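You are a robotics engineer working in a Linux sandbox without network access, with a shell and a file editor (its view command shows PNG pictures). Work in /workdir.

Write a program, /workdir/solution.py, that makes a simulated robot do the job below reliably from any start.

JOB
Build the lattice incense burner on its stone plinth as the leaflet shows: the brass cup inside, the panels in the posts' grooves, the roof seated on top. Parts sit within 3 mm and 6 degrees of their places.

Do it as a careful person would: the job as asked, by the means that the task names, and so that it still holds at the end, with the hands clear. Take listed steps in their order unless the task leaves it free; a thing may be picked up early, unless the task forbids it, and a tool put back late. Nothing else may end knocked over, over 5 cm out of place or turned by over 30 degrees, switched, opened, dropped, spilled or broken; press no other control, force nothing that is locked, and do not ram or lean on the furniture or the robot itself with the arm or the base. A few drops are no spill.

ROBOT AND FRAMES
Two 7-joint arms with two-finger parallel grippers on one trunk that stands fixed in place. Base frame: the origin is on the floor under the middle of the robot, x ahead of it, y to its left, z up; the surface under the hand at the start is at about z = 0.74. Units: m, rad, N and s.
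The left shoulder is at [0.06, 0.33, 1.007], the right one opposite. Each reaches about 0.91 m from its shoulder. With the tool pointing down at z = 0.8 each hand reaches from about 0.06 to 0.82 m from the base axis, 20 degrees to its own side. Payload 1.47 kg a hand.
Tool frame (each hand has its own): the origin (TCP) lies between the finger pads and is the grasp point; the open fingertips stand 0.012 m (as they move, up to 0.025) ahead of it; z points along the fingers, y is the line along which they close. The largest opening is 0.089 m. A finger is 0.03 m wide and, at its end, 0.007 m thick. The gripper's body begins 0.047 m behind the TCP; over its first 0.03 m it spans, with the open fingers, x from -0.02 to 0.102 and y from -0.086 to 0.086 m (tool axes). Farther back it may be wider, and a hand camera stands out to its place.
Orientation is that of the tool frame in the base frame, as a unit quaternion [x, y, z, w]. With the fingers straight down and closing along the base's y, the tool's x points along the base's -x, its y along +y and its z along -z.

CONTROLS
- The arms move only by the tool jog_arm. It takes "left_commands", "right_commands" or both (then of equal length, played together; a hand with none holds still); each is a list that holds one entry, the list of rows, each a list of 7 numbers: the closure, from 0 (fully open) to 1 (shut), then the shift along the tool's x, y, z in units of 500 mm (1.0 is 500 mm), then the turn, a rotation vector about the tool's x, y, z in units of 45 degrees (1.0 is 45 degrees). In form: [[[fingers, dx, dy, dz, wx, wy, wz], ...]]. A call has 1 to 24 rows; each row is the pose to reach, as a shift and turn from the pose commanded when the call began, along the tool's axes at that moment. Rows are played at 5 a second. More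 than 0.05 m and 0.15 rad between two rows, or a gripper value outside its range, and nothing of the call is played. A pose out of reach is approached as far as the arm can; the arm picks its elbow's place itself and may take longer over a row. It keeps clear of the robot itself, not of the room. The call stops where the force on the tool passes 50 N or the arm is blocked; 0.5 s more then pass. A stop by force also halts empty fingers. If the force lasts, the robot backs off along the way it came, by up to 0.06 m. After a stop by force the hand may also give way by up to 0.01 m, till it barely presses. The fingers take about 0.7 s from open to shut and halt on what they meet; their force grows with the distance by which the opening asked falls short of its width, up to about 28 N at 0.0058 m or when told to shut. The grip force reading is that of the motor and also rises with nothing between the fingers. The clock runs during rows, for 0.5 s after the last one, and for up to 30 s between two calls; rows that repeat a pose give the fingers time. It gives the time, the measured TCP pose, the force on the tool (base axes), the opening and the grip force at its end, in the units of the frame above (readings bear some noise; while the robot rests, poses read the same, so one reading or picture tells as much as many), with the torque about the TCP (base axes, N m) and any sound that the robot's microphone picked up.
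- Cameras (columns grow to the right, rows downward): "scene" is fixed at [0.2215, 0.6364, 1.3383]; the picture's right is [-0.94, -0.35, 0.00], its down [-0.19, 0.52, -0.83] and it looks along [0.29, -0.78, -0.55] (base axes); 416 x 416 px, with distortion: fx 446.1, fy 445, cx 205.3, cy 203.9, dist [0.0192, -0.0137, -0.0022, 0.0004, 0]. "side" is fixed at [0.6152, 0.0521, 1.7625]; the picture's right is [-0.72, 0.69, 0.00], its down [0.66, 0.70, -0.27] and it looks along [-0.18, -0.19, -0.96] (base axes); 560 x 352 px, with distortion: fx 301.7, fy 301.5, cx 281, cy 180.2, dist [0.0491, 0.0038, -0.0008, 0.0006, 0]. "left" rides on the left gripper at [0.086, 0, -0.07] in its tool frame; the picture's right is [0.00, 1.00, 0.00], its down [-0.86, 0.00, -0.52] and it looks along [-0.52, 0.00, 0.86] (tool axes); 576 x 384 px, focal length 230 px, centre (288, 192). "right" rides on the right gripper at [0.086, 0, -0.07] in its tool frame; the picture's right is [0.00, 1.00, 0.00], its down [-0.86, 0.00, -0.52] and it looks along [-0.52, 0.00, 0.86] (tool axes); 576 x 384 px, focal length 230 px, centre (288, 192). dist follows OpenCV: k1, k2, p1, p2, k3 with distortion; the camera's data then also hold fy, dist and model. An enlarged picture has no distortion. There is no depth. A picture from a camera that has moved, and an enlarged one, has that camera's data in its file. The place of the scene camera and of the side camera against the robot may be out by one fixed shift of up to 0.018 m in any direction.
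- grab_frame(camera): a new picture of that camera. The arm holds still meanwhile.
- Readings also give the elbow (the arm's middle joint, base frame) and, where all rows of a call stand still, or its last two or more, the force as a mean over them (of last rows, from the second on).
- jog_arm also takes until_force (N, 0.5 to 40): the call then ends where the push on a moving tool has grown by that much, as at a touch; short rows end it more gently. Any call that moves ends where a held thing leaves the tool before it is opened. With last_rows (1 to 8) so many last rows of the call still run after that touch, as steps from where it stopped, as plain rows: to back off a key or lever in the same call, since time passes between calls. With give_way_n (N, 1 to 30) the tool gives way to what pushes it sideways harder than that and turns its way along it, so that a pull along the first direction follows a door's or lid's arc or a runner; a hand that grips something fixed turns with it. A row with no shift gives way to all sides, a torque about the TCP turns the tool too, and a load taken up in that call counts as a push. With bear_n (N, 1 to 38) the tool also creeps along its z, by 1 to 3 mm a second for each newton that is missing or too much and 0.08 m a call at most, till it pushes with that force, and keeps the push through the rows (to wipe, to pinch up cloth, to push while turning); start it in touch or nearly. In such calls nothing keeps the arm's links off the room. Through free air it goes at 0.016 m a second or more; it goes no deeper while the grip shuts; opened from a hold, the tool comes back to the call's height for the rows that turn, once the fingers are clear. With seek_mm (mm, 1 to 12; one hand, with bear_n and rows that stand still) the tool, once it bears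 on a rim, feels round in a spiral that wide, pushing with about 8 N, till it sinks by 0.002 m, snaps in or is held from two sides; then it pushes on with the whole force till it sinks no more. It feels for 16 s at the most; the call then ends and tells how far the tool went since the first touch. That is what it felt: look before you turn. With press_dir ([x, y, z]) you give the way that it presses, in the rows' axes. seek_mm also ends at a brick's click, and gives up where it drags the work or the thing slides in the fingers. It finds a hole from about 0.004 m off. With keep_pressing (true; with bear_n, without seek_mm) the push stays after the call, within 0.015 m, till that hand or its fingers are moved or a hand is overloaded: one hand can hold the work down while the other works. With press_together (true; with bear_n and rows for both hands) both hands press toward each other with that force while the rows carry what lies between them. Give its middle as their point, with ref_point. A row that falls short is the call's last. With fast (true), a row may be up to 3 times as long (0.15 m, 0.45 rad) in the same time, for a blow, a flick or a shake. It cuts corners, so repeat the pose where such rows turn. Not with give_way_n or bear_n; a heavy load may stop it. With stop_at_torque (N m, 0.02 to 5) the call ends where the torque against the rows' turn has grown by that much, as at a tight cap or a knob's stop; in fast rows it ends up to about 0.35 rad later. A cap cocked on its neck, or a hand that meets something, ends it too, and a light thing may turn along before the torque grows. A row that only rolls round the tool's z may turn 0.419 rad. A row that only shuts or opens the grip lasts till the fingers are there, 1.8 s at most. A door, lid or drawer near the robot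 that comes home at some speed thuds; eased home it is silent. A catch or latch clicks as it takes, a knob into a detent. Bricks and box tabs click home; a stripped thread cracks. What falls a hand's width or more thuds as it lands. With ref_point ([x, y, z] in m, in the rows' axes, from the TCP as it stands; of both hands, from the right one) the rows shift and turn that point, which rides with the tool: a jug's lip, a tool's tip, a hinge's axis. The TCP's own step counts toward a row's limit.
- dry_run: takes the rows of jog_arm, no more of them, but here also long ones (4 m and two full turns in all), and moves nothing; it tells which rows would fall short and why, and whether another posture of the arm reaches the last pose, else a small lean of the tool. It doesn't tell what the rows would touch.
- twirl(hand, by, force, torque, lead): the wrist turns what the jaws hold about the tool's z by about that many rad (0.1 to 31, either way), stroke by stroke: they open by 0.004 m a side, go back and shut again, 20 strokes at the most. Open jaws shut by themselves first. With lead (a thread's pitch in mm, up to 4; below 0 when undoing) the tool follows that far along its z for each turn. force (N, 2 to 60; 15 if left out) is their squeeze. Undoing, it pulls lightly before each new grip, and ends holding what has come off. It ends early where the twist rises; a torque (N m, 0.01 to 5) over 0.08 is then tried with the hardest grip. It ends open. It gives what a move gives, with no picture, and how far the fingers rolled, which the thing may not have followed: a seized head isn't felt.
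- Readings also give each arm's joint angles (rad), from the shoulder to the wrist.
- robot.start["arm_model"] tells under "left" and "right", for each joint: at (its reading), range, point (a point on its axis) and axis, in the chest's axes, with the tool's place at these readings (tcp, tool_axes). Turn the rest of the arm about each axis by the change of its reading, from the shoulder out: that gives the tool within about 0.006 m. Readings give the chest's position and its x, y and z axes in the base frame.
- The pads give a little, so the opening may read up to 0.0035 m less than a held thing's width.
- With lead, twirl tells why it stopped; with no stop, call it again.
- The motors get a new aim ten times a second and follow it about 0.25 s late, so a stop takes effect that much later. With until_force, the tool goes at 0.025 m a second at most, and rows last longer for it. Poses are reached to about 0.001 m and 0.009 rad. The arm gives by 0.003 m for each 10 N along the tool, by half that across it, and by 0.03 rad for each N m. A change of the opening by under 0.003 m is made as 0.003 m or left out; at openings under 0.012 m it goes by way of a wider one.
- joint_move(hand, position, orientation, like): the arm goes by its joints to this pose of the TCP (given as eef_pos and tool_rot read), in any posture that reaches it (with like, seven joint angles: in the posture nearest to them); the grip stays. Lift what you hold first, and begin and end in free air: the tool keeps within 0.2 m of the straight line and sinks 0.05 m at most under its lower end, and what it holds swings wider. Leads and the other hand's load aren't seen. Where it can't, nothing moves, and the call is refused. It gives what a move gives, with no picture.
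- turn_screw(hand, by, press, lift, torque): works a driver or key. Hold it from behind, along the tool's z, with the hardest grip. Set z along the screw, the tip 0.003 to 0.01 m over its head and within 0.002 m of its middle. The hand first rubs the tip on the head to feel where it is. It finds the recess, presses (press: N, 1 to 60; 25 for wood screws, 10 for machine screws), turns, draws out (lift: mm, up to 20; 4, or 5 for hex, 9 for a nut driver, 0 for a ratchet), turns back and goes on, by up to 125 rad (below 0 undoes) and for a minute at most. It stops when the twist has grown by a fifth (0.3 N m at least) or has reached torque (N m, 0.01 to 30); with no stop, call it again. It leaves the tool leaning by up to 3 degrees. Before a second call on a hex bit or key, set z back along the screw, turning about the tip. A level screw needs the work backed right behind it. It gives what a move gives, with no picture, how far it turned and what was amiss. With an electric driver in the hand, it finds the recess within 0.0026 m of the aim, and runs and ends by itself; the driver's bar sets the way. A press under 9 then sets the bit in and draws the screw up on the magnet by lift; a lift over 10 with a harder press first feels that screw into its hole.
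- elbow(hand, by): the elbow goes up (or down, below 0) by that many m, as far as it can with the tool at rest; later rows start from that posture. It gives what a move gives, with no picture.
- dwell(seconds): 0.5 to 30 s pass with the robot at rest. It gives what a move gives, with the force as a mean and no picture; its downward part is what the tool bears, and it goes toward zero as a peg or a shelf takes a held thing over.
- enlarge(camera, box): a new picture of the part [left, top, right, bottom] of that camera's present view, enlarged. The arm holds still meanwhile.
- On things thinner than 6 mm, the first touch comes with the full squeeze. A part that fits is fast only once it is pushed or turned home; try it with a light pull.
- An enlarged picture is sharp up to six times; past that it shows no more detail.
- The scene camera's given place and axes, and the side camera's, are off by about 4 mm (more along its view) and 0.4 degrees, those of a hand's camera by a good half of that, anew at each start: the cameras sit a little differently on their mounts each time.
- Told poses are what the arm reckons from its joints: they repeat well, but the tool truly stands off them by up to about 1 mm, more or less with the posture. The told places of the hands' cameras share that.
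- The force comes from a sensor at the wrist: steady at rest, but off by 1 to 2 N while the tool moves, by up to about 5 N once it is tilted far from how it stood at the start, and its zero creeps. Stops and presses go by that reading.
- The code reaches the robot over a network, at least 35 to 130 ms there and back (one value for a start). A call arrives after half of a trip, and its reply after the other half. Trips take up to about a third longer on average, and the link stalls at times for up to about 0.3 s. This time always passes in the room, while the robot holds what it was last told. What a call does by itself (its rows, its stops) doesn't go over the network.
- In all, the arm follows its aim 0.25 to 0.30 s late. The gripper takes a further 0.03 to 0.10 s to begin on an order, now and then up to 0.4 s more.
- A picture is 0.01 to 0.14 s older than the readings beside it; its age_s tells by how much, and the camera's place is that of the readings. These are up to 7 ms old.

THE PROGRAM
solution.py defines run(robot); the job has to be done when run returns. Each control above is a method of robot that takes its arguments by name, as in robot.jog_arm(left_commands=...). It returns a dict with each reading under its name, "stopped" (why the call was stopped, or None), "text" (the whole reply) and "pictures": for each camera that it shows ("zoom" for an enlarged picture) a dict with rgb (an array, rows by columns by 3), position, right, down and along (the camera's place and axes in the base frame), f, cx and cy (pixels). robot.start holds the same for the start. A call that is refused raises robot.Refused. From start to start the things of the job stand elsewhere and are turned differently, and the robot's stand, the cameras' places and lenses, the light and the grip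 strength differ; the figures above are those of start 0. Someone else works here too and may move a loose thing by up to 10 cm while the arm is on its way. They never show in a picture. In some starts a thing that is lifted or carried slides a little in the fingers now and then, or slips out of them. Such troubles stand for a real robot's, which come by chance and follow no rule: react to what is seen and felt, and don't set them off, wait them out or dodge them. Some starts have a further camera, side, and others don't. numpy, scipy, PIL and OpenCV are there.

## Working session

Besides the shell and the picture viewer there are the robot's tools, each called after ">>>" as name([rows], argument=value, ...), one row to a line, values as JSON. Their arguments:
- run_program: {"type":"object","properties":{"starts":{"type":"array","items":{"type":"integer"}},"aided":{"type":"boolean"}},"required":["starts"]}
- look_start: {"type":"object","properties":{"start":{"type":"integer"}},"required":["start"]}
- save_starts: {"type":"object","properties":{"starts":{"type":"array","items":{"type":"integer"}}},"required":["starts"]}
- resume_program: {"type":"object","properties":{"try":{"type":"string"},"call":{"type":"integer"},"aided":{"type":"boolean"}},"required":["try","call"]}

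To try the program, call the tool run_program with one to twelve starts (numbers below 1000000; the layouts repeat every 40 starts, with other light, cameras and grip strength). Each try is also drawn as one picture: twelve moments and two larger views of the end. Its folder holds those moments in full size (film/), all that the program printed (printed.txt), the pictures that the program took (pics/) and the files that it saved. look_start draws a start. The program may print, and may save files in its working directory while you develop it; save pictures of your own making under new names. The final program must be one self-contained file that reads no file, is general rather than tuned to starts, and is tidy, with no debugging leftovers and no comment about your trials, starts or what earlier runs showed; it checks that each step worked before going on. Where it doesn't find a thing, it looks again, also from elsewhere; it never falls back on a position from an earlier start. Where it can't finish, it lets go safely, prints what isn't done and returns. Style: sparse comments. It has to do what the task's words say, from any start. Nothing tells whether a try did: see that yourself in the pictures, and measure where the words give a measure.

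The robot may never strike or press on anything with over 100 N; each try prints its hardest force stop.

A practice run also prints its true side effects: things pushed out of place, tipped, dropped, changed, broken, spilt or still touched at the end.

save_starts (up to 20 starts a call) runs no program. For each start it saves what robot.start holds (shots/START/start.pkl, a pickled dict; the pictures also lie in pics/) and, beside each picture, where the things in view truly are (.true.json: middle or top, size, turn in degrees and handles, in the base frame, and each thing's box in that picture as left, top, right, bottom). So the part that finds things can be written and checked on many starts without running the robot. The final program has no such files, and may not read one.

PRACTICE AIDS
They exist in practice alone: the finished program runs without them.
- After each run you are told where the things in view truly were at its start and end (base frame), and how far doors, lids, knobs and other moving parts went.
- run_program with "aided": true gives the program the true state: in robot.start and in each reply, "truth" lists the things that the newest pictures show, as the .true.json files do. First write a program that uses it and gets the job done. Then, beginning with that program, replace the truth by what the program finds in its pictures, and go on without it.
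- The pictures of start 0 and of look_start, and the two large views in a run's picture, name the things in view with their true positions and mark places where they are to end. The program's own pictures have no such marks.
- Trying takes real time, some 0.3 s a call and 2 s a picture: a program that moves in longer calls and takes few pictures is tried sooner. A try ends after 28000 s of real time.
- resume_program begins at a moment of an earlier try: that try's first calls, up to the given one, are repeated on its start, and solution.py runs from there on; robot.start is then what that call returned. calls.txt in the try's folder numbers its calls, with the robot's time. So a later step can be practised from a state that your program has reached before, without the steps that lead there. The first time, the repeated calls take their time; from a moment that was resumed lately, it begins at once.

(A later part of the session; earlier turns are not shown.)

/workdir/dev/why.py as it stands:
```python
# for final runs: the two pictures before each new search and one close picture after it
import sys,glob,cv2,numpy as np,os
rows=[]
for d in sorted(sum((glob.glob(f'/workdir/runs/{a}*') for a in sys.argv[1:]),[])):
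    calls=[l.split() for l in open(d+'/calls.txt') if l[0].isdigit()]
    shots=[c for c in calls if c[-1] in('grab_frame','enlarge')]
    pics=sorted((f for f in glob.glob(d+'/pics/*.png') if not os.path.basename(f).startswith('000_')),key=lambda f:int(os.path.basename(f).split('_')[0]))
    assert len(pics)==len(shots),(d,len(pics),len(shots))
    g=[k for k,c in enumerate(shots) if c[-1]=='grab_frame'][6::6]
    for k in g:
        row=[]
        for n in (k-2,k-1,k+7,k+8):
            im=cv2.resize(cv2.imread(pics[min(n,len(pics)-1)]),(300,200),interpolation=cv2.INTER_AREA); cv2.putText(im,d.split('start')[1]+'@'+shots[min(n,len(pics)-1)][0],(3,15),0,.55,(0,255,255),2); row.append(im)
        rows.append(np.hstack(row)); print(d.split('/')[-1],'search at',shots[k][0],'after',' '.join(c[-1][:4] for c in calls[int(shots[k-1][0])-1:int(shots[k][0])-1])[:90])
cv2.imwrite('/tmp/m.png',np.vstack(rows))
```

>>> run_program(starts=[124,125,126,127,128,129,130,131,132,133,134,135])

```text
start 124: the program ran to its end; ended at 533 s after 437 calls; force stops 0; side effects: none; picture: runs/037_start124/film.png
truly, at the start (base frame, m): brass ash cup middle [0.65, -0.366, 0.752], turned -159.0 degrees; grooved post middle [0.613, 0.329, 0.797], turned -94.0 degrees; grooved post middle [0.608, 0.264, 0.797], turned -4.0 degrees; grooved post middle [0.603, 0.199, 0.797], turned -94.0 degrees; grooved post middle [0.598, 0.135, 0.797], turned 176.0 degrees; lattice panel middle [0.488, -0.196, 0.787], turned -6.0 degrees; lattice panel middle [0.483, -0.24, 0.787], turned -6.0 degrees; lattice panel middle [0.478, -0.284, 0.787], turned -6.0 degrees; lattice panel middle [0.474, -0.328, 0.787], turned -6.0 degrees; stepped roof middle [0.482, 0.19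, 0.769], turned 79.0 degrees; panel holder middle [0.481, -0.262, 0.753], turned -96.0 degrees; stone plinth middle [0.59, -0.04, 0.754], turned -90.0 degrees; post holder middle [0.606, 0.232, 0.75], turned -94.0 degrees
truly, at the end (base frame, m): brass ash cup middle [0.591, -0.04, 0.774], turned -129.0 degrees; grooved post middle [0.632, 0.002, 0.801], turned 180.0 degrees; grooved post middle [0.548, -0.082, 0.801], turned 1.0 degrees; grooved post middle [0.548, 0.002, 0.801], turned -91.0 degrees; grooved post middle [0.632, -0.082, 0.801], turned 90.0 degrees; lattice panel middle [0.632, -0.04, 0.809], turned 90.0 degrees; lattice panel middle [0.548, -0.039, 0.809], turned 90.0 degrees; lattice panel middle [0.59, 0.002, 0.809], turned 0.0 degrees; lattice panel middle [0.591, -0.082, 0.809], turned 0.0 degrees; stepped roof middle [0.59, -0.039, 0.875], turned 0.0 degrees; black thumb nut middle [0.46, 0.56, 0.752], turned -90.0 degrees; swivel cover middle [0.55, 0.58, 0.746], turned -87.0 degrees; dark tier middle [0.65, 0.58, 0.751], turned -93.0 degrees; carousel disc middle [0.577, -0.84, 0.765], turned -70.0 degrees

start 125: the program ran to its end; ended at 622 s after 490 calls; force stops 0; side effects: none; picture: runs/037_start125/film.png
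truly, at the start (base frame, m): brass ash cup middle [0.548, -0.267, 0.752], turned -162.0 degrees; grooved post middle [0.736, 0.295, 0.797], turned -97.0 degrees; grooved post middle [0.728, 0.23, 0.797], turned -7.0 degrees; grooved post middle [0.72, 0.166, 0.797], turned -97.0 degrees; grooved post middle [0.712, 0.101, 0.797], turned 173.0 degrees; lattice panel middle [0.669, -0.195, 0.787], turned -7.0 degrees; lattice panel middle [0.663, -0.239, 0.787], turned -7.0 degrees; lattice panel middle [0.657, -0.282, 0.787], turned -7.0 degrees; lattice panel middle [0.651, -0.326, 0.787], turned -7.0 degrees; stepped roof middle [0.574, 0.186, 0.769], turned -133.0 degrees; black thumb nut middle [0.51, 0.56, 0.752], turned -90.0 degrees; brass collar middle [0.51, 0.65, 0.744], turned -90.0 degrees; swivel cover middle [0.6, 0.58, 0.746], turned -87.0 degrees; bottom tier middle [0.65, 0.78, 0.793], turned -90.0 degrees; dark tier middle [0.7, 0.58, 0.751], turned -93.0 degrees
truly, at the end (base frame, m): brass ash cup middle [0.641, -0.039, 0.774], turned -162.0 degrees; grooved post middle [0.682, 0.002, 0.801], turned 179.0 degrees; grooved post middle [0.598, -0.082, 0.801], turned 0.0 degrees; grooved post middle [0.598, 0.002, 0.801], turned -89.0 degrees; grooved post middle [0.682, -0.082, 0.801], turned 90.0 degrees; lattice panel middle [0.641, -0.082, 0.809], turned 0.0 degrees; lattice panel middle [0.64, 0.003, 0.809], turned 0.0 degrees; lattice panel middle [0.599, -0.04, 0.809], turned 90.0 degrees; lattice panel middle [0.682, -0.04, 0.809], turned 90.0 degrees; stepped roof middle [0.64, -0.04, 0.874], turned -90.0 degrees; black thumb nut middle [0.51, 0.56, 0.752], turned -90.0 degrees; brass collar middle [0.51, 0.65, 0.744], turned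 -90.0 degrees; swivel cover middle [0.6, 0.58, 0.746], turned -87.0 degrees; bottom tier middle [0.65, 0.78, 0.793], turned -90.0 degrees; dark tier middle [0.7, 0.58, 0.751], turned -93.0 degrees; carousel disc middle [0.627, -0.84, 0.765], turned -70.0 degrees

start 126: the program ran to its end; ended at 579 s after 449 calls; force stops 0; side effects: none; picture: runs/037_start126/film.png
truly, at the start (base frame, m): brass ash cup middle [0.375, 0.028, 0.752], turned -135.0 degrees; grooved post middle [0.594, 0.312, 0.797], turned -81.0 degrees; grooved post middle [0.604, 0.248, 0.797], turned 9.0 degrees; grooved post middle [0.614, 0.184, 0.797], turned -81.0 degrees; grooved post middle [0.624, 0.119, 0.797], turned -171.0 degrees; lattice panel middle [0.442, -0.161, 0.787], turned -21.0 degrees; lattice panel middle [0.426, -0.203, 0.787], turned -21.0 degrees; lattice panel middle [0.411, -0.244, 0.787], turned -21.0 degrees; lattice panel middle [0.395, -0.285, 0.787], turned -21.0 degrees; stepped roof middle [0.437, 0.199, 0.769], turned 85.0 degrees; panel holder middle [0.418, -0.223, 0.753], turned -111.0 degrees; stone plinth middle [0.54, -0.04, 0.754], turned -90.0 degrees; post holder middle [0.609, 0.216, 0.75], turned -81.0 degrees; leaflet middle [0.751, -0.149, 0.873], turned -86.0 degrees
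truly, at the end (base frame, m): brass ash cup middle [0.54, -0.039, 0.774], turned -165.0 degrees; grooved post middle [0.582, 0.002, 0.801], turned -180.0 degrees; grooved post middle [0.498, -0.082, 0.801], turned 0.0 degrees; grooved post middle [0.498, 0.002, 0.801], turned -90.0 degrees; grooved post middle [0.582, -0.082, 0.801], turned 90.0 degrees; lattice panel middle [0.54, -0.082, 0.809], turned 1.0 degrees; lattice panel middle [0.582, -0.04, 0.809], turned -90.0 degrees; lattice panel middle [0.498, -0.04, 0.809], turned -90.0 degrees; lattice panel middle [0.54, 0.002, 0.809], turned 0.0 degrees; stepped roof middle [0.54, -0.039, 0.875], turned 90.0 degrees; swivel cover middle [0.5, 0.58, 0.746], turned -87.0 degrees; black thumb nut middle [0.41, 0.56, 0.752], turned -90.0 degrees; brass collar middle [0.41, 0.65, 0.744], turned -90.0 degrees; dark tier middle [0.6, 0.58, 0.751], turned -93.0 degrees; bottom tier middle [0.55, 0.78, 0.793], turned -90.0 degrees; carousel disc middle [0.527, -0.84, 0.765], turned -70.0 degrees

start 127: the program ran to its end; ended at 537 s after 433 calls; force stops 0; side effects: none; picture: runs/037_start127/film.png
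truly, at the start (base frame, m): brass ash cup middle [0.497, 0.048, 0.752], turned 20.0 degrees; grooved post middle [0.688, 0.308, 0.797], turned -86.0 degrees; grooved post middle [0.693, 0.243, 0.797], turned 4.0 degrees; grooved post middle [0.698, 0.178, 0.797], turned -86.0 degrees; grooved post middle [0.702, 0.113, 0.797], turned -176.0 degrees; lattice panel middle [0.631, -0.188, 0.787], turned -22.0 degrees; lattice panel middle [0.614, -0.229, 0.787], turned -22.0 degrees; lattice panel middle [0.598, -0.27, 0.787], turned -22.0 degrees; lattice panel middle [0.581, -0.311, 0.787], turned -22.0 degrees; stepped roof middle [0.55, 0.25, 0.769], turned -90.0 degrees; panel holder middle [0.606, -0.249, 0.753], turned -112.0 degrees; brass collar middle [0.51, 0.65, 0.744], turned -90.0 degrees; black thumb nut middle [0.51, 0.56, 0.752], turned -90.0 degrees; stone plinth middle [0.64, -0.04, 0.754], turned -90.0 degrees; swivel cover middle [0.6, 0.58, 0.746], turned -87.0 degrees; bottom tier middle [0.65, 0.78, 0.793], turned -90.0 degrees
truly, at the end (base frame, m): brass ash cup middle [0.64, -0.04, 0.774], turned 25.0 degrees; grooved post middle [0.598, 0.002, 0.801], turned -90.0 degrees; grooved post middle [0.682, -0.082, 0.801], turned 91.0 degrees; grooved post middle [0.598, -0.082, 0.801], turned 0.0 degrees; grooved post middle [0.682, 0.002, 0.801], turned -180.0 degrees; lattice panel middle [0.64, -0.082, 0.809], turned 0.0 degrees; lattice panel middle [0.64, 0.002, 0.809], turned 0.0 degrees; lattice panel middle [0.598, -0.04, 0.809], turned 90.0 degrees; lattice panel middle [0.682, -0.04, 0.809], turned 90.0 degrees; stepped roof middle [0.64, -0.039, 0.874], turned -90.0 degrees; black thumb nut middle [0.51, 0.56, 0.752], turned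 -90.0 degrees; brass collar middle [0.51, 0.65, 0.744], turned -90.0 degrees; swivel cover middle [0.6, 0.58, 0.746], turned -87.0 degrees; bottom tier middle [0.65, 0.78, 0.793], turned -90.0 degrees; dark tier middle [0.7, 0.58, 0.751], turned -93.0 degrees; carousel disc middle [0.627, -0.84, 0.765], turned -70.0 degrees

start 128: the program ran to its end; ended at 540 s after 432 calls; force stops 0; side effects: none; picture: runs/037_start128/film.png
truly, at the start (base frame, m): brass ash cup middle [0.629, 0.219, 0.752], turned -120.0 degrees; grooved post middle [0.72, 0.466, 0.797], turned -96.0 degrees; grooved post middle [0.713, 0.401, 0.797], turned -6.0 degrees; grooved post middle [0.707, 0.337, 0.797], turned -96.0 degrees; grooved post middle [0.7, 0.272, 0.797], turned 174.0 degrees; lattice panel middle [0.626, -0.11, 0.787], turned 24.0 degrees; lattice panel middle [0.644, -0.151, 0.787], turned 24.0 degrees; lattice panel middle [0.661, -0.191, 0.787], turned 24.0 degrees; lattice panel middle [0.679, -0.231, 0.787], turned 24.0 degrees; stepped roof middle [0.556, 0.399, 0.769], turned 107.0 degrees; stone plinth middle [0.69, 0.11, 0.754], turned -90.0 degrees; post holder middle [0.71, 0.369, 0.75], turned -96.0 degrees
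truly, at the end (base frame, m): brass ash cup middle [0.69, 0.11, 0.774], turned 120.0 degrees; grooved post middle [0.732, 0.152, 0.801], turned 179.0 degrees; grooved post middle [0.648, 0.068, 0.801], turned 1.0 degrees; grooved post middle [0.648, 0.152, 0.801], turned -90.0 degrees; grooved post middle [0.732, 0.068, 0.801], turned 90.0 degrees; lattice panel middle [0.731, 0.11, 0.809], turned -90.0 degrees; lattice panel middle [0.69, 0.152, 0.809], turned 0.0 degrees; lattice panel middle [0.647, 0.111, 0.809], turned 90.0 degrees; lattice panel middle [0.69, 0.068, 0.809], turned 0.0 degrees; stepped roof middle [0.689, 0.11, 0.874], turned 90.0 degrees; black thumb nut middle [0.56, 0.71, 0.752], turned -90.0 degrees; brass collar middle [0.56, 0.8, 0.744], turned -90.0 degrees; swivel cover middle [0.65, 0.73, 0.746], turned -87.0 degrees; carousel disc middle [0.677, -0.69, 0.765], turned -70.0 degrees; dark tier middle [0.75, 0.73, 0.751], turned -93.0 degrees

start 129: the program ran to its end; ended at 630 s after 484 calls; force stops 0; side effects: none; picture: runs/037_start129/film.png
truly, at the start (base frame, m): brass ash cup middle [0.387, -0.219, 0.752], turned -65.0 degrees; grooved post middle [0.643, 0.33, 0.797], turned -100.0 degrees; grooved post middle [0.632, 0.266, 0.797], turned -10.0 degrees; grooved post middle [0.621, 0.202, 0.797], turned -100.0 degrees; grooved post middle [0.61, 0.138, 0.797], turned 170.0 degrees; lattice panel middle [0.618, -0.209, 0.787], turned -12.0 degrees; lattice panel middle [0.609, -0.252, 0.787], turned -12.0 degrees; lattice panel middle [0.6, -0.295, 0.787], turned -12.0 degrees; lattice panel middle [0.59, -0.338, 0.787], turned -12.0 degrees; stepped roof middle [0.423, 0.193, 0.769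], turned 167.0 degrees; black thumb nut middle [0.41, 0.56, 0.752], turned -90.0 degrees; brass collar middle [0.41, 0.65, 0.744], turned -90.0 degrees; swivel cover middle [0.5, 0.58, 0.746], turned -87.0 degrees; panel holder middle [0.604, -0.274, 0.753], turned -102.0 degrees; stone plinth middle [0.54, -0.04, 0.754], turned -90.0 degrees; dark tier middle [0.6, 0.58, 0.751], turned -93.0 degrees
truly, at the end (base frame, m): brass ash cup middle [0.54, -0.04, 0.774], turned -35.0 degrees; grooved post middle [0.498, 0.002, 0.801], turned -90.0 degrees; grooved post middle [0.498, -0.082, 0.801], turned 1.0 degrees; grooved post middle [0.582, 0.002, 0.801], turned 180.0 degrees; grooved post middle [0.582, -0.082, 0.801], turned 90.0 degrees; lattice panel middle [0.54, 0.003, 0.809], turned 0.0 degrees; lattice panel middle [0.54, -0.082, 0.809], turned 1.0 degrees; lattice panel middle [0.498, -0.04, 0.809], turned 90.0 degrees; lattice panel middle [0.582, -0.04, 0.809], turned 90.0 degrees; stepped roof middle [0.54, -0.039, 0.874], turned 180.0 degrees; swivel cover middle [0.5, 0.58, 0.746], turned -87.0 degrees; black thumb nut middle [0.41, 0.56, 0.752], turned -90.0 degrees; dark tier middle [0.6, 0.58, 0.751], turned -93.0 degrees; carousel disc middle [0.527, -0.84, 0.765], turned -70.0 degrees; leaflet middle [0.79, 0.78, 0.873], turned -90.0 degrees

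start 130: the program ran to its end; ended at 519 s after 437 calls; force stops 0; side effects: none; picture: runs/037_start130/film.png
truly, at the start (base frame, m): brass ash cup middle [0.431, -0.097, 0.752], turned 28.0 degrees; grooved post middle [0.595, 0.299, 0.797], turned -88.0 degrees; grooved post middle [0.598, 0.234, 0.797], turned 2.0 degrees; grooved post middle [0.6, 0.169, 0.797], turned -88.0 degrees; grooved post middle [0.602, 0.104, 0.797], turned -178.0 degrees; lattice panel middle [0.591, -0.233, 0.787], turned 8.0 degrees; lattice panel middle [0.597, -0.277, 0.787], turned 8.0 degrees; lattice panel middle [0.604, -0.32, 0.787], turned 8.0 degrees; lattice panel middle [0.61, -0.364, 0.787], turned 8.0 degrees; stepped roof middle [0.433, 0.223, 0.769], turned -50.0 degrees; swivel cover middle [0.5, 0.58, 0.746], turned -87.0 degrees; brass collar middle [0.41, 0.65, 0.744], turned -90.0 degrees; black thumb nut middle [0.41, 0.56, 0.752], turned -90.0 degrees; dark tier middle [0.6, 0.58, 0.751], turned -93.0 degrees; bottom tier middle [0.55, 0.78, 0.793], turned -90.0 degrees; leaflet middle [0.79, 0.78, 0.873], turned -90.0 degrees
truly, at the end (base frame, m): brass ash cup middle [0.541, -0.04, 0.774], turned 58.0 degrees; grooved post middle [0.582, 0.002, 0.801], turned 179.0 degrees; grooved post middle [0.498, -0.082, 0.801], turned 0.0 degrees; grooved post middle [0.498, 0.002, 0.801], turned -90.0 degrees; grooved post middle [0.582, -0.082, 0.801], turned 90.0 degrees; lattice panel middle [0.582, -0.04, 0.809], turned 90.0 degrees; lattice panel middle [0.541, -0.082, 0.809], turned 0.0 degrees; lattice panel middle [0.54, 0.002, 0.809], turned 0.0 degrees; lattice panel middle [0.498, -0.04, 0.809], turned 90.0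 degrees; stepped roof middle [0.54, -0.04, 0.874], turned -90.0 degrees; swivel cover middle [0.5, 0.58, 0.746], turned -87.0 degrees; black thumb nut middle [0.41, 0.56, 0.752], turned -90.0 degrees; brass collar middle [0.41, 0.65, 0.744], turned -90.0 degrees; dark tier middle [0.6, 0.58, 0.751], turned -93.0 degrees; bottom tier middle [0.55, 0.78, 0.793], turned -90.0 degrees; carousel disc middle [0.527, -0.84, 0.765], turned -70.0 degrees

start 131: the program ran to its end; ended at 522 s after 435 calls; force stops 0; side effects: none; picture: runs/037_start131/film.png
truly, at the start (base frame, m): brass ash cup middle [0.488, -0.077, 0.752], turned 117.0 degrees; grooved post middle [0.708, 0.305, 0.797], turned -92.0 degrees; grooved post middle [0.707, 0.24, 0.797], turned -2.0 degrees; grooved post middle [0.705, 0.175, 0.797], turned -92.0 degrees; grooved post middle [0.703, 0.11, 0.797], turned 178.0 degrees; lattice panel middle [0.65, -0.192, 0.787], turned -23.0 degrees; lattice panel middle [0.633, -0.232, 0.787], turned -23.0 degrees; lattice panel middle [0.615, -0.273, 0.787], turned -23.0 degrees; lattice panel middle [0.598, -0.313, 0.787], turned -23.0 degrees; stepped roof middle [0.502, 0.112, 0.769], turned 90.0 degrees; post holder middle [0.706, 0.207, 0.75], turned -92.0 degrees; panel holder middle [0.624, -0.252, 0.753], turned -113.0 degrees; stone plinth middle [0.64, -0.04, 0.754], turned -90.0 degrees
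truly, at the end (base frame, m): brass ash cup middle [0.64, -0.039, 0.774], turned 117.0 degrees; grooved post middle [0.598, 0.002, 0.801], turned -89.0 degrees; grooved post middle [0.682, -0.082, 0.801], turned 90.0 degrees; grooved post middle [0.598, -0.082, 0.801], turned 0.0 degrees; grooved post middle [0.682, 0.002, 0.801], turned 180.0 degrees; lattice panel middle [0.64, -0.082, 0.809], turned 0.0 degrees; lattice panel middle [0.64, 0.003, 0.809], turned 0.0 degrees; lattice panel middle [0.598, -0.039, 0.809], turned 90.0 degrees; lattice panel middle [0.682, -0.04, 0.809], turned 90.0 degrees; stepped roof middle [0.639, -0.04, 0.875], turned 90.0 degrees; black thumb nut middle [0.51, 0.56, 0.752], turned -90.0 degrees; brass collar middle [0.51, 0.65, 0.744], turned -90.0 degrees; swivel cover middle [0.6, 0.58, 0.746], turned -87.0 degrees; bottom tier middle [0.65, 0.78, 0.793], turned -90.0 degrees; dark tier middle [0.7, 0.58, 0.751], turned -93.0 degrees; carousel disc middle [0.627, -0.84, 0.765], turned -70.0 degrees

start 132: the program ran to its end; ended at 547 s after 432 calls; force stops 0; side effects: none; picture: runs/037_start132/film.png
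truly, at the start (base frame, m): brass ash cup middle [0.594, 0.205, 0.752], turned 2.0 degrees; grooved post middle [0.726, 0.425, 0.797], turned -93.0 degrees; grooved post middle [0.723, 0.36, 0.797], turned -3.0 degrees; grooved post middle [0.719, 0.295, 0.797], turned -93.0 degrees; grooved post middle [0.716, 0.23, 0.797], turned 177.0 degrees; lattice panel middle [0.631, -0.059, 0.787], turned -22.0 degrees; lattice panel middle [0.615, -0.099, 0.787], turned -22.0 degrees; lattice panel middle [0.599, -0.14, 0.787], turned -22.0 degrees; lattice panel middle [0.582, -0.181, 0.787], turned -22.0 degrees; stepped roof middle [0.59, 0.369, 0.769], turned 85.0 degrees; carousel disc middle [0.627, -0.74, 0.765], turned -70.0 degrees
truly, at the end (base frame, m): brass ash cup middle [0.64, 0.06, 0.774], turned 2.0 degrees; grooved post middle [0.598, 0.102, 0.801], turned -90.0 degrees; grooved post middle [0.598, 0.018, 0.801], turned 1.0 degrees; grooved post middle [0.682, 0.102, 0.801], turned -180.0 degrees; grooved post middle [0.682, 0.018, 0.801], turned 89.0 degrees; lattice panel middle [0.682, 0.06, 0.809], turned -89.0 degrees; lattice panel middle [0.64, 0.102, 0.809], turned -1.0 degrees; lattice panel middle [0.64, 0.019, 0.809], turned 0.0 degrees; lattice panel middle [0.598, 0.06, 0.809], turned 90.0 degrees; stepped roof middle [0.64, 0.06, 0.875], turned 90.0 degrees; swivel cover middle [0.6, 0.68, 0.746], turned -87.0 degrees; carousel disc middle [0.627, -0.74, 0.765], turned -70.0 degrees; dark tier middle [0.7, 0.68, 0.751], turned -93.0 degrees; bottom tier middle [0.65, 0.88, 0.793], turned -90.0 degrees

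start 133: the program ran to its end; ended at 526 s after 433 calls; force stops 0; side effects: none; picture: runs/037_start133/film.png
truly, at the start (base frame, m): brass ash cup middle [0.539, 0.167, 0.752], turned -21.0 degrees; grooved post middle [0.738, 0.503, 0.797], turned -86.0 degrees; grooved post middle [0.742, 0.438, 0.797], turned 4.0 degrees; grooved post middle [0.746, 0.373, 0.797], turned -86.0 degrees; grooved post middle [0.751, 0.308, 0.797], turned -176.0 degrees; lattice panel middle [0.643, 0.043, 0.787], turned -19.0 degrees; lattice panel middle [0.629, 0.001, 0.787], turned -19.0 degrees; lattice panel middle [0.615, -0.041, 0.787], turned -19.0 degrees; lattice panel middle [0.601, -0.083, 0.787], turned -19.0 degrees; stepped roof middle [0.599, 0.411, 0.769], turned -157.0 degrees; carousel disc middle [0.677, -0.64, 0.765], turned -70.0 degrees; black thumb nut middle [0.56, 0.76, 0.752], turned -90.0 degrees
truly, at the end (base frame, m): brass ash cup middle [0.691, 0.16, 0.774], turned -21.0 degrees; grooved post middle [0.648, 0.203, 0.801], turned -90.0 degrees; grooved post middle [0.648, 0.118, 0.801], turned 0.0 degrees; grooved post middle [0.732, 0.202, 0.801], turned 179.0 degrees; grooved post middle [0.732, 0.118, 0.801], turned 90.0 degrees; lattice panel middle [0.691, 0.118, 0.809], turned 0.0 degrees; lattice panel middle [0.732, 0.159, 0.809], turned -90.0 degrees; lattice panel middle [0.649, 0.16, 0.809], turned -90.0 degrees; lattice panel middle [0.69, 0.203, 0.809], turned 0.0 degrees; stepped roof middle [0.691, 0.16, 0.874], turned -180.0 degrees; black thumb nut middle [0.56, 0.76, 0.752], turned -90.0 degrees; carousel disc middle [0.677, -0.64, 0.765], turned -70.0 degrees; swivel cover middle [0.65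, 0.78, 0.746], turned -87.0 degrees; brass collar middle [0.56, 0.85, 0.744], turned -90.0 degrees

start 134: the program ran to its end; ended at 558 s after 475 calls; force stops 0; side effects: none; picture: runs/037_start134/film.png
truly, at the start (base frame, m): brass ash cup middle [0.471, -0.061, 0.752], turned 112.0 degrees; grooved post middle [0.666, 0.44, 0.797], turned -104.0 degrees; grooved post middle [0.65, 0.376, 0.797], turned -14.0 degrees; grooved post middle [0.635, 0.313, 0.797], turned -104.0 degrees; grooved post middle [0.62, 0.25, 0.797], turned 166.0 degrees; lattice panel middle [0.592, -0.021, 0.787], turned -7.0 degrees; lattice panel middle [0.587, -0.065, 0.787], turned -7.0 degrees; lattice panel middle [0.582, -0.108, 0.787], turned -7.0 degrees; lattice panel middle [0.577, -0.152, 0.787], turned -7.0 degrees; stepped roof middle [0.499, 0.337, 0.769], turned 84.0 degrees; panel holder middle [0.584, -0.087, 0.753], turned -97.0 degrees; post holder middle [0.643, 0.345, 0.75], turned -104.0 degrees; stone plinth middle [0.64, 0.11, 0.754], turned -90.0 degrees
truly, at the end (base frame, m): brass ash cup middle [0.641, 0.11, 0.774], turned 141.0 degrees; grooved post middle [0.682, 0.152, 0.801], turned -180.0 degrees; grooved post middle [0.598, 0.068, 0.801], turned 0.0 degrees; grooved post middle [0.598, 0.152, 0.801], turned -90.0 degrees; grooved post middle [0.682, 0.068, 0.801], turned 90.0 degrees; lattice panel middle [0.683, 0.109, 0.809], turned -90.0 degrees; lattice panel middle [0.641, 0.068, 0.809], turned 0.0 degrees; lattice panel middle [0.641, 0.152, 0.809], turned 0.0 degrees; lattice panel middle [0.598, 0.11, 0.809], turned 90.0 degrees; stepped roof middle [0.64, 0.11, 0.874], turned 90.0 degrees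; black thumb nut middle [0.51, 0.71, 0.752], turned -90.0 degrees; carousel disc middle [0.627, -0.69, 0.765], turned -70.0 degrees; swivel cover middle [0.6, 0.73, 0.746], turned -87.0 degrees; brass collar middle [0.51, 0.8, 0.744], turned -90.0 degrees; dark tier middle [0.7, 0.73, 0.751], turned -93.0 degrees

start 135: the program ran to its end; ended at 520 s after 432 calls; force stops 0; side effects: none; picture: runs/037_start135/film.png
truly, at the start (base frame, m): brass ash cup middle [0.534, 0.022, 0.752], turned -162.0 degrees; grooved post middle [0.703, 0.455, 0.797], turned -89.0 degrees; grooved post middle [0.704, 0.39, 0.797], turned 1.0 degrees; grooved post middle [0.705, 0.325, 0.797], turned -89.0 degrees; grooved post middle [0.706, 0.26, 0.797], turned -179.0 degrees; lattice panel middle [0.692, -0.076, 0.787], turned -5.0 degrees; lattice panel middle [0.689, -0.12, 0.787], turned -5.0 degrees; lattice panel middle [0.685, -0.164, 0.787], turned -5.0 degrees; lattice panel middle [0.681, -0.208, 0.787], turned -5.0 degrees; stepped roof middle [0.563, 0.26, 0.769], turned -173.0 degrees; carousel disc middle [0.627, -0.69, 0.765], turned -70.0 degrees; black thumb nut middle [0.51, 0.71, 0.752], turned -90.0 degrees; brass collar middle [0.51, 0.8, 0.744], turned -90.0 degrees; swivel cover middle [0.6, 0.73, 0.746], turned -87.0 degrees; carousel foot middle [0.617, -0.94, 0.786], turned -90.0 degrees
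truly, at the end (base frame, m): brass ash cup middle [0.64, 0.11, 0.774], turned 168.0 degrees; grooved post middle [0.598, 0.152, 0.801], turned -90.0 degrees; grooved post middle [0.598, 0.068, 0.801], turned 0.0 degrees; grooved post middle [0.682, 0.152, 0.801], turned -180.0 degrees; grooved post middle [0.682, 0.068, 0.801], turned 90.0 degrees; lattice panel middle [0.682, 0.11, 0.809], turned -90.0 degrees; lattice panel middle [0.64, 0.151, 0.809], turned 0.0 degrees; lattice panel middle [0.641, 0.068, 0.809], turned 0.0 degrees; lattice panel middle [0.598, 0.11, 0.809], turned 90.0 degrees; stepped roof middle [0.64, 0.109, 0.874], turned -179.0 degrees; black thumb nut middle [0.51, 0.71, 0.752], turned -90.0 degrees; carousel disc middle [0.627, -0.69, 0.765], turned -70.0 degrees; swivel cover middle [0.6, 0.73, 0.746], turned -87.0 degrees; brass collar middle [0.51, 0.8, 0.744], turned -90.0 degrees; dark tier middle [0.7, 0.73, 0.751], turned -93.0 degrees
```

```bash
cd /workdir && python dev/why.py 037; for f in runs/037_*/printed.txt; do echo "$f: $(wc -c < $f)"; cat $f; done; ls runs | tail -15; wc -l solution.py
```

```text
037_start125 search at 416 after enla jog_ jog_ jog_ jog_ jog_ jog_ jog_ jog_ join jog_ jog_ join jog_
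037_start129 search at 152 after enla jog_ jog_ jog_ jog_ jog_ jog_ jog_ jog_ join jog_ jog_ join jog_
runs/037_start124/printed.txt: 0
runs/037_start125/printed.txt: 0
runs/037_start126/printed.txt: 0
runs/037_start127/printed.txt: 0
runs/037_start128/printed.txt: 0
runs/037_start129/printed.txt: 0
runs/037_start130/printed.txt: 0
runs/037_start131/printed.txt: 0
runs/037_start132/printed.txt: 0
runs/037_start133/printed.txt: 0
runs/037_start134/printed.txt: 0
runs/037_start135/printed.txt: 0
036_start121
036_start122
036_start123
037_start124
037_start125
037_start126
037_start127
037_start128
037_start129
037_start130
037_start131
037_start132
037_start133
037_start134
037_start135
1579 solution.py
```

View /tmp/m.png

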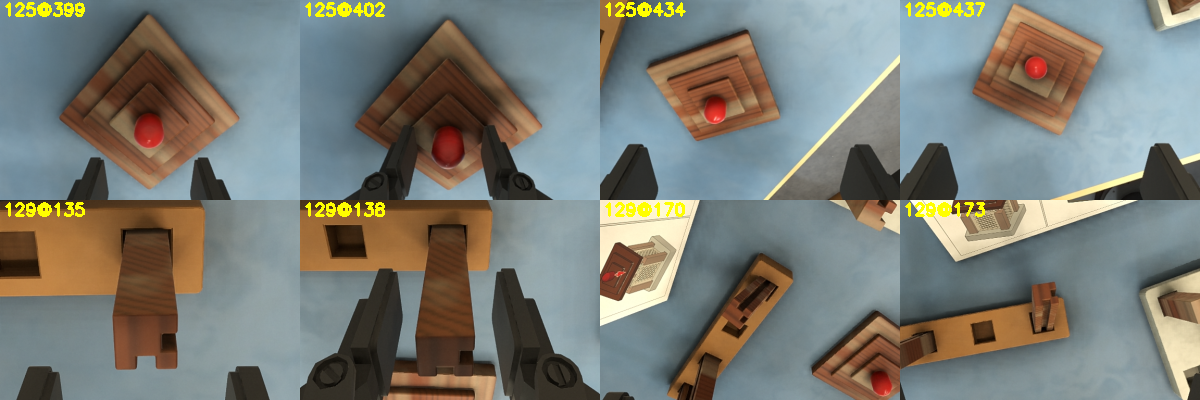

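```bash
cd /workdir && cat dev/why.py; ls runs/037_start125; sed -n 405,425p runs/037_start125/calls.txt | cut -c1-220; echo; sed -n 140,160p runs/037_start129/calls.txt | cut -c1-220
```

```text
# for final runs: the two pictures before each new search and one close picture after it
import sys,glob,cv2,numpy as np,os
rows=[]
for d in sorted(sum((glob.glob(f'/workdir/runs/{a}*') for a in sys.argv[1:]),[])):
    calls=[l.split() for l in open(d+'/calls.txt') if l[0].isdigit()]
    shots=[c for c in calls if c[-1] in('grab_frame','enlarge')]
    pics=sorted((f for f in glob.glob(d+'/pics/*.png') if not os.path.basename(f).startswith('000_')),key=lambda f:int(os.path.basename(f).split('_')[0]))
    assert len(pics)==len(shots),(d,len(pics),len(shots))
    g=[k for k,c in enumerate(shots) if c[-1]=='grab_frame'][6::6]
    for k in g:
        row=[]
        for n in (k-2,k-1,k+7,k+8):
            im=cv2.resize(cv2.imread(pics[min(n,len(pics)-1)]),(300,200),interpolation=cv2.INTER_AREA); cv2.putText(im,d.split('start')[1]+'@'+shots[min(n,len(pics)-1)][0],(3,15),0,.55,(0,255,255),2); row.append(im)
        rows.append(np.hstack(row)); print(d.split('/')[-1],'search at',shots[k][0],'after',' '.join(c[-1][:4] for c in calls[int(shots[k-1][0])-1:int(shots[k][0])-1])[:90])
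cv2.imwrite('/tmp/m.png',np.vstack(rows))
calls.txt
film
film.png
pics
printed.txt
solution.py
405 490.6 s jog_arm
406 492.2 s jog_arm
407 493.6 s jog_arm
408 494.8 s jog_arm
409 496.6 s jog_arm
410 499.9 s jog_arm
411 501.2 s joint_move
412 502.2 s jog_arm
413 503.2 s jog_arm
414 504.2 s joint_move
415 506.4 s jog_arm
416 506.5 s grab_frame
417 508.3 s jog_arm
418 508.4 s grab_frame
419 510.2 s jog_arm
420 510.2 s grab_frame
421 514.1 s jog_arm
422 516.1 s jog_arm
423 516.1 s grab_frame
424 518.0 s jog_arm
425 518.0 s grab_frame

140 184.7 s jog_arm
141 186.1 s jog_arm
142 187.9 s jog_arm
143 189.4 s jog_arm
144 190.4 s jog_arm
145 192.2 s jog_arm
146 195.8 s jog_arm
147 197.4 s joint_move
148 198.4 s jog_arm
149 203.5 s jog_arm
150 205.4 s joint_move
151 207.6 s jog_arm
152 207.6 s grab_frame
153 209.5 s jog_arm
154 209.5 s grab_frame
155 211.4 s jog_arm
156 211.4 s grab_frame
157 215.3 s jog_arm
158 217.5 s jog_arm
159 217.5 s grab_frame
160 219.4 s jog_arm
```

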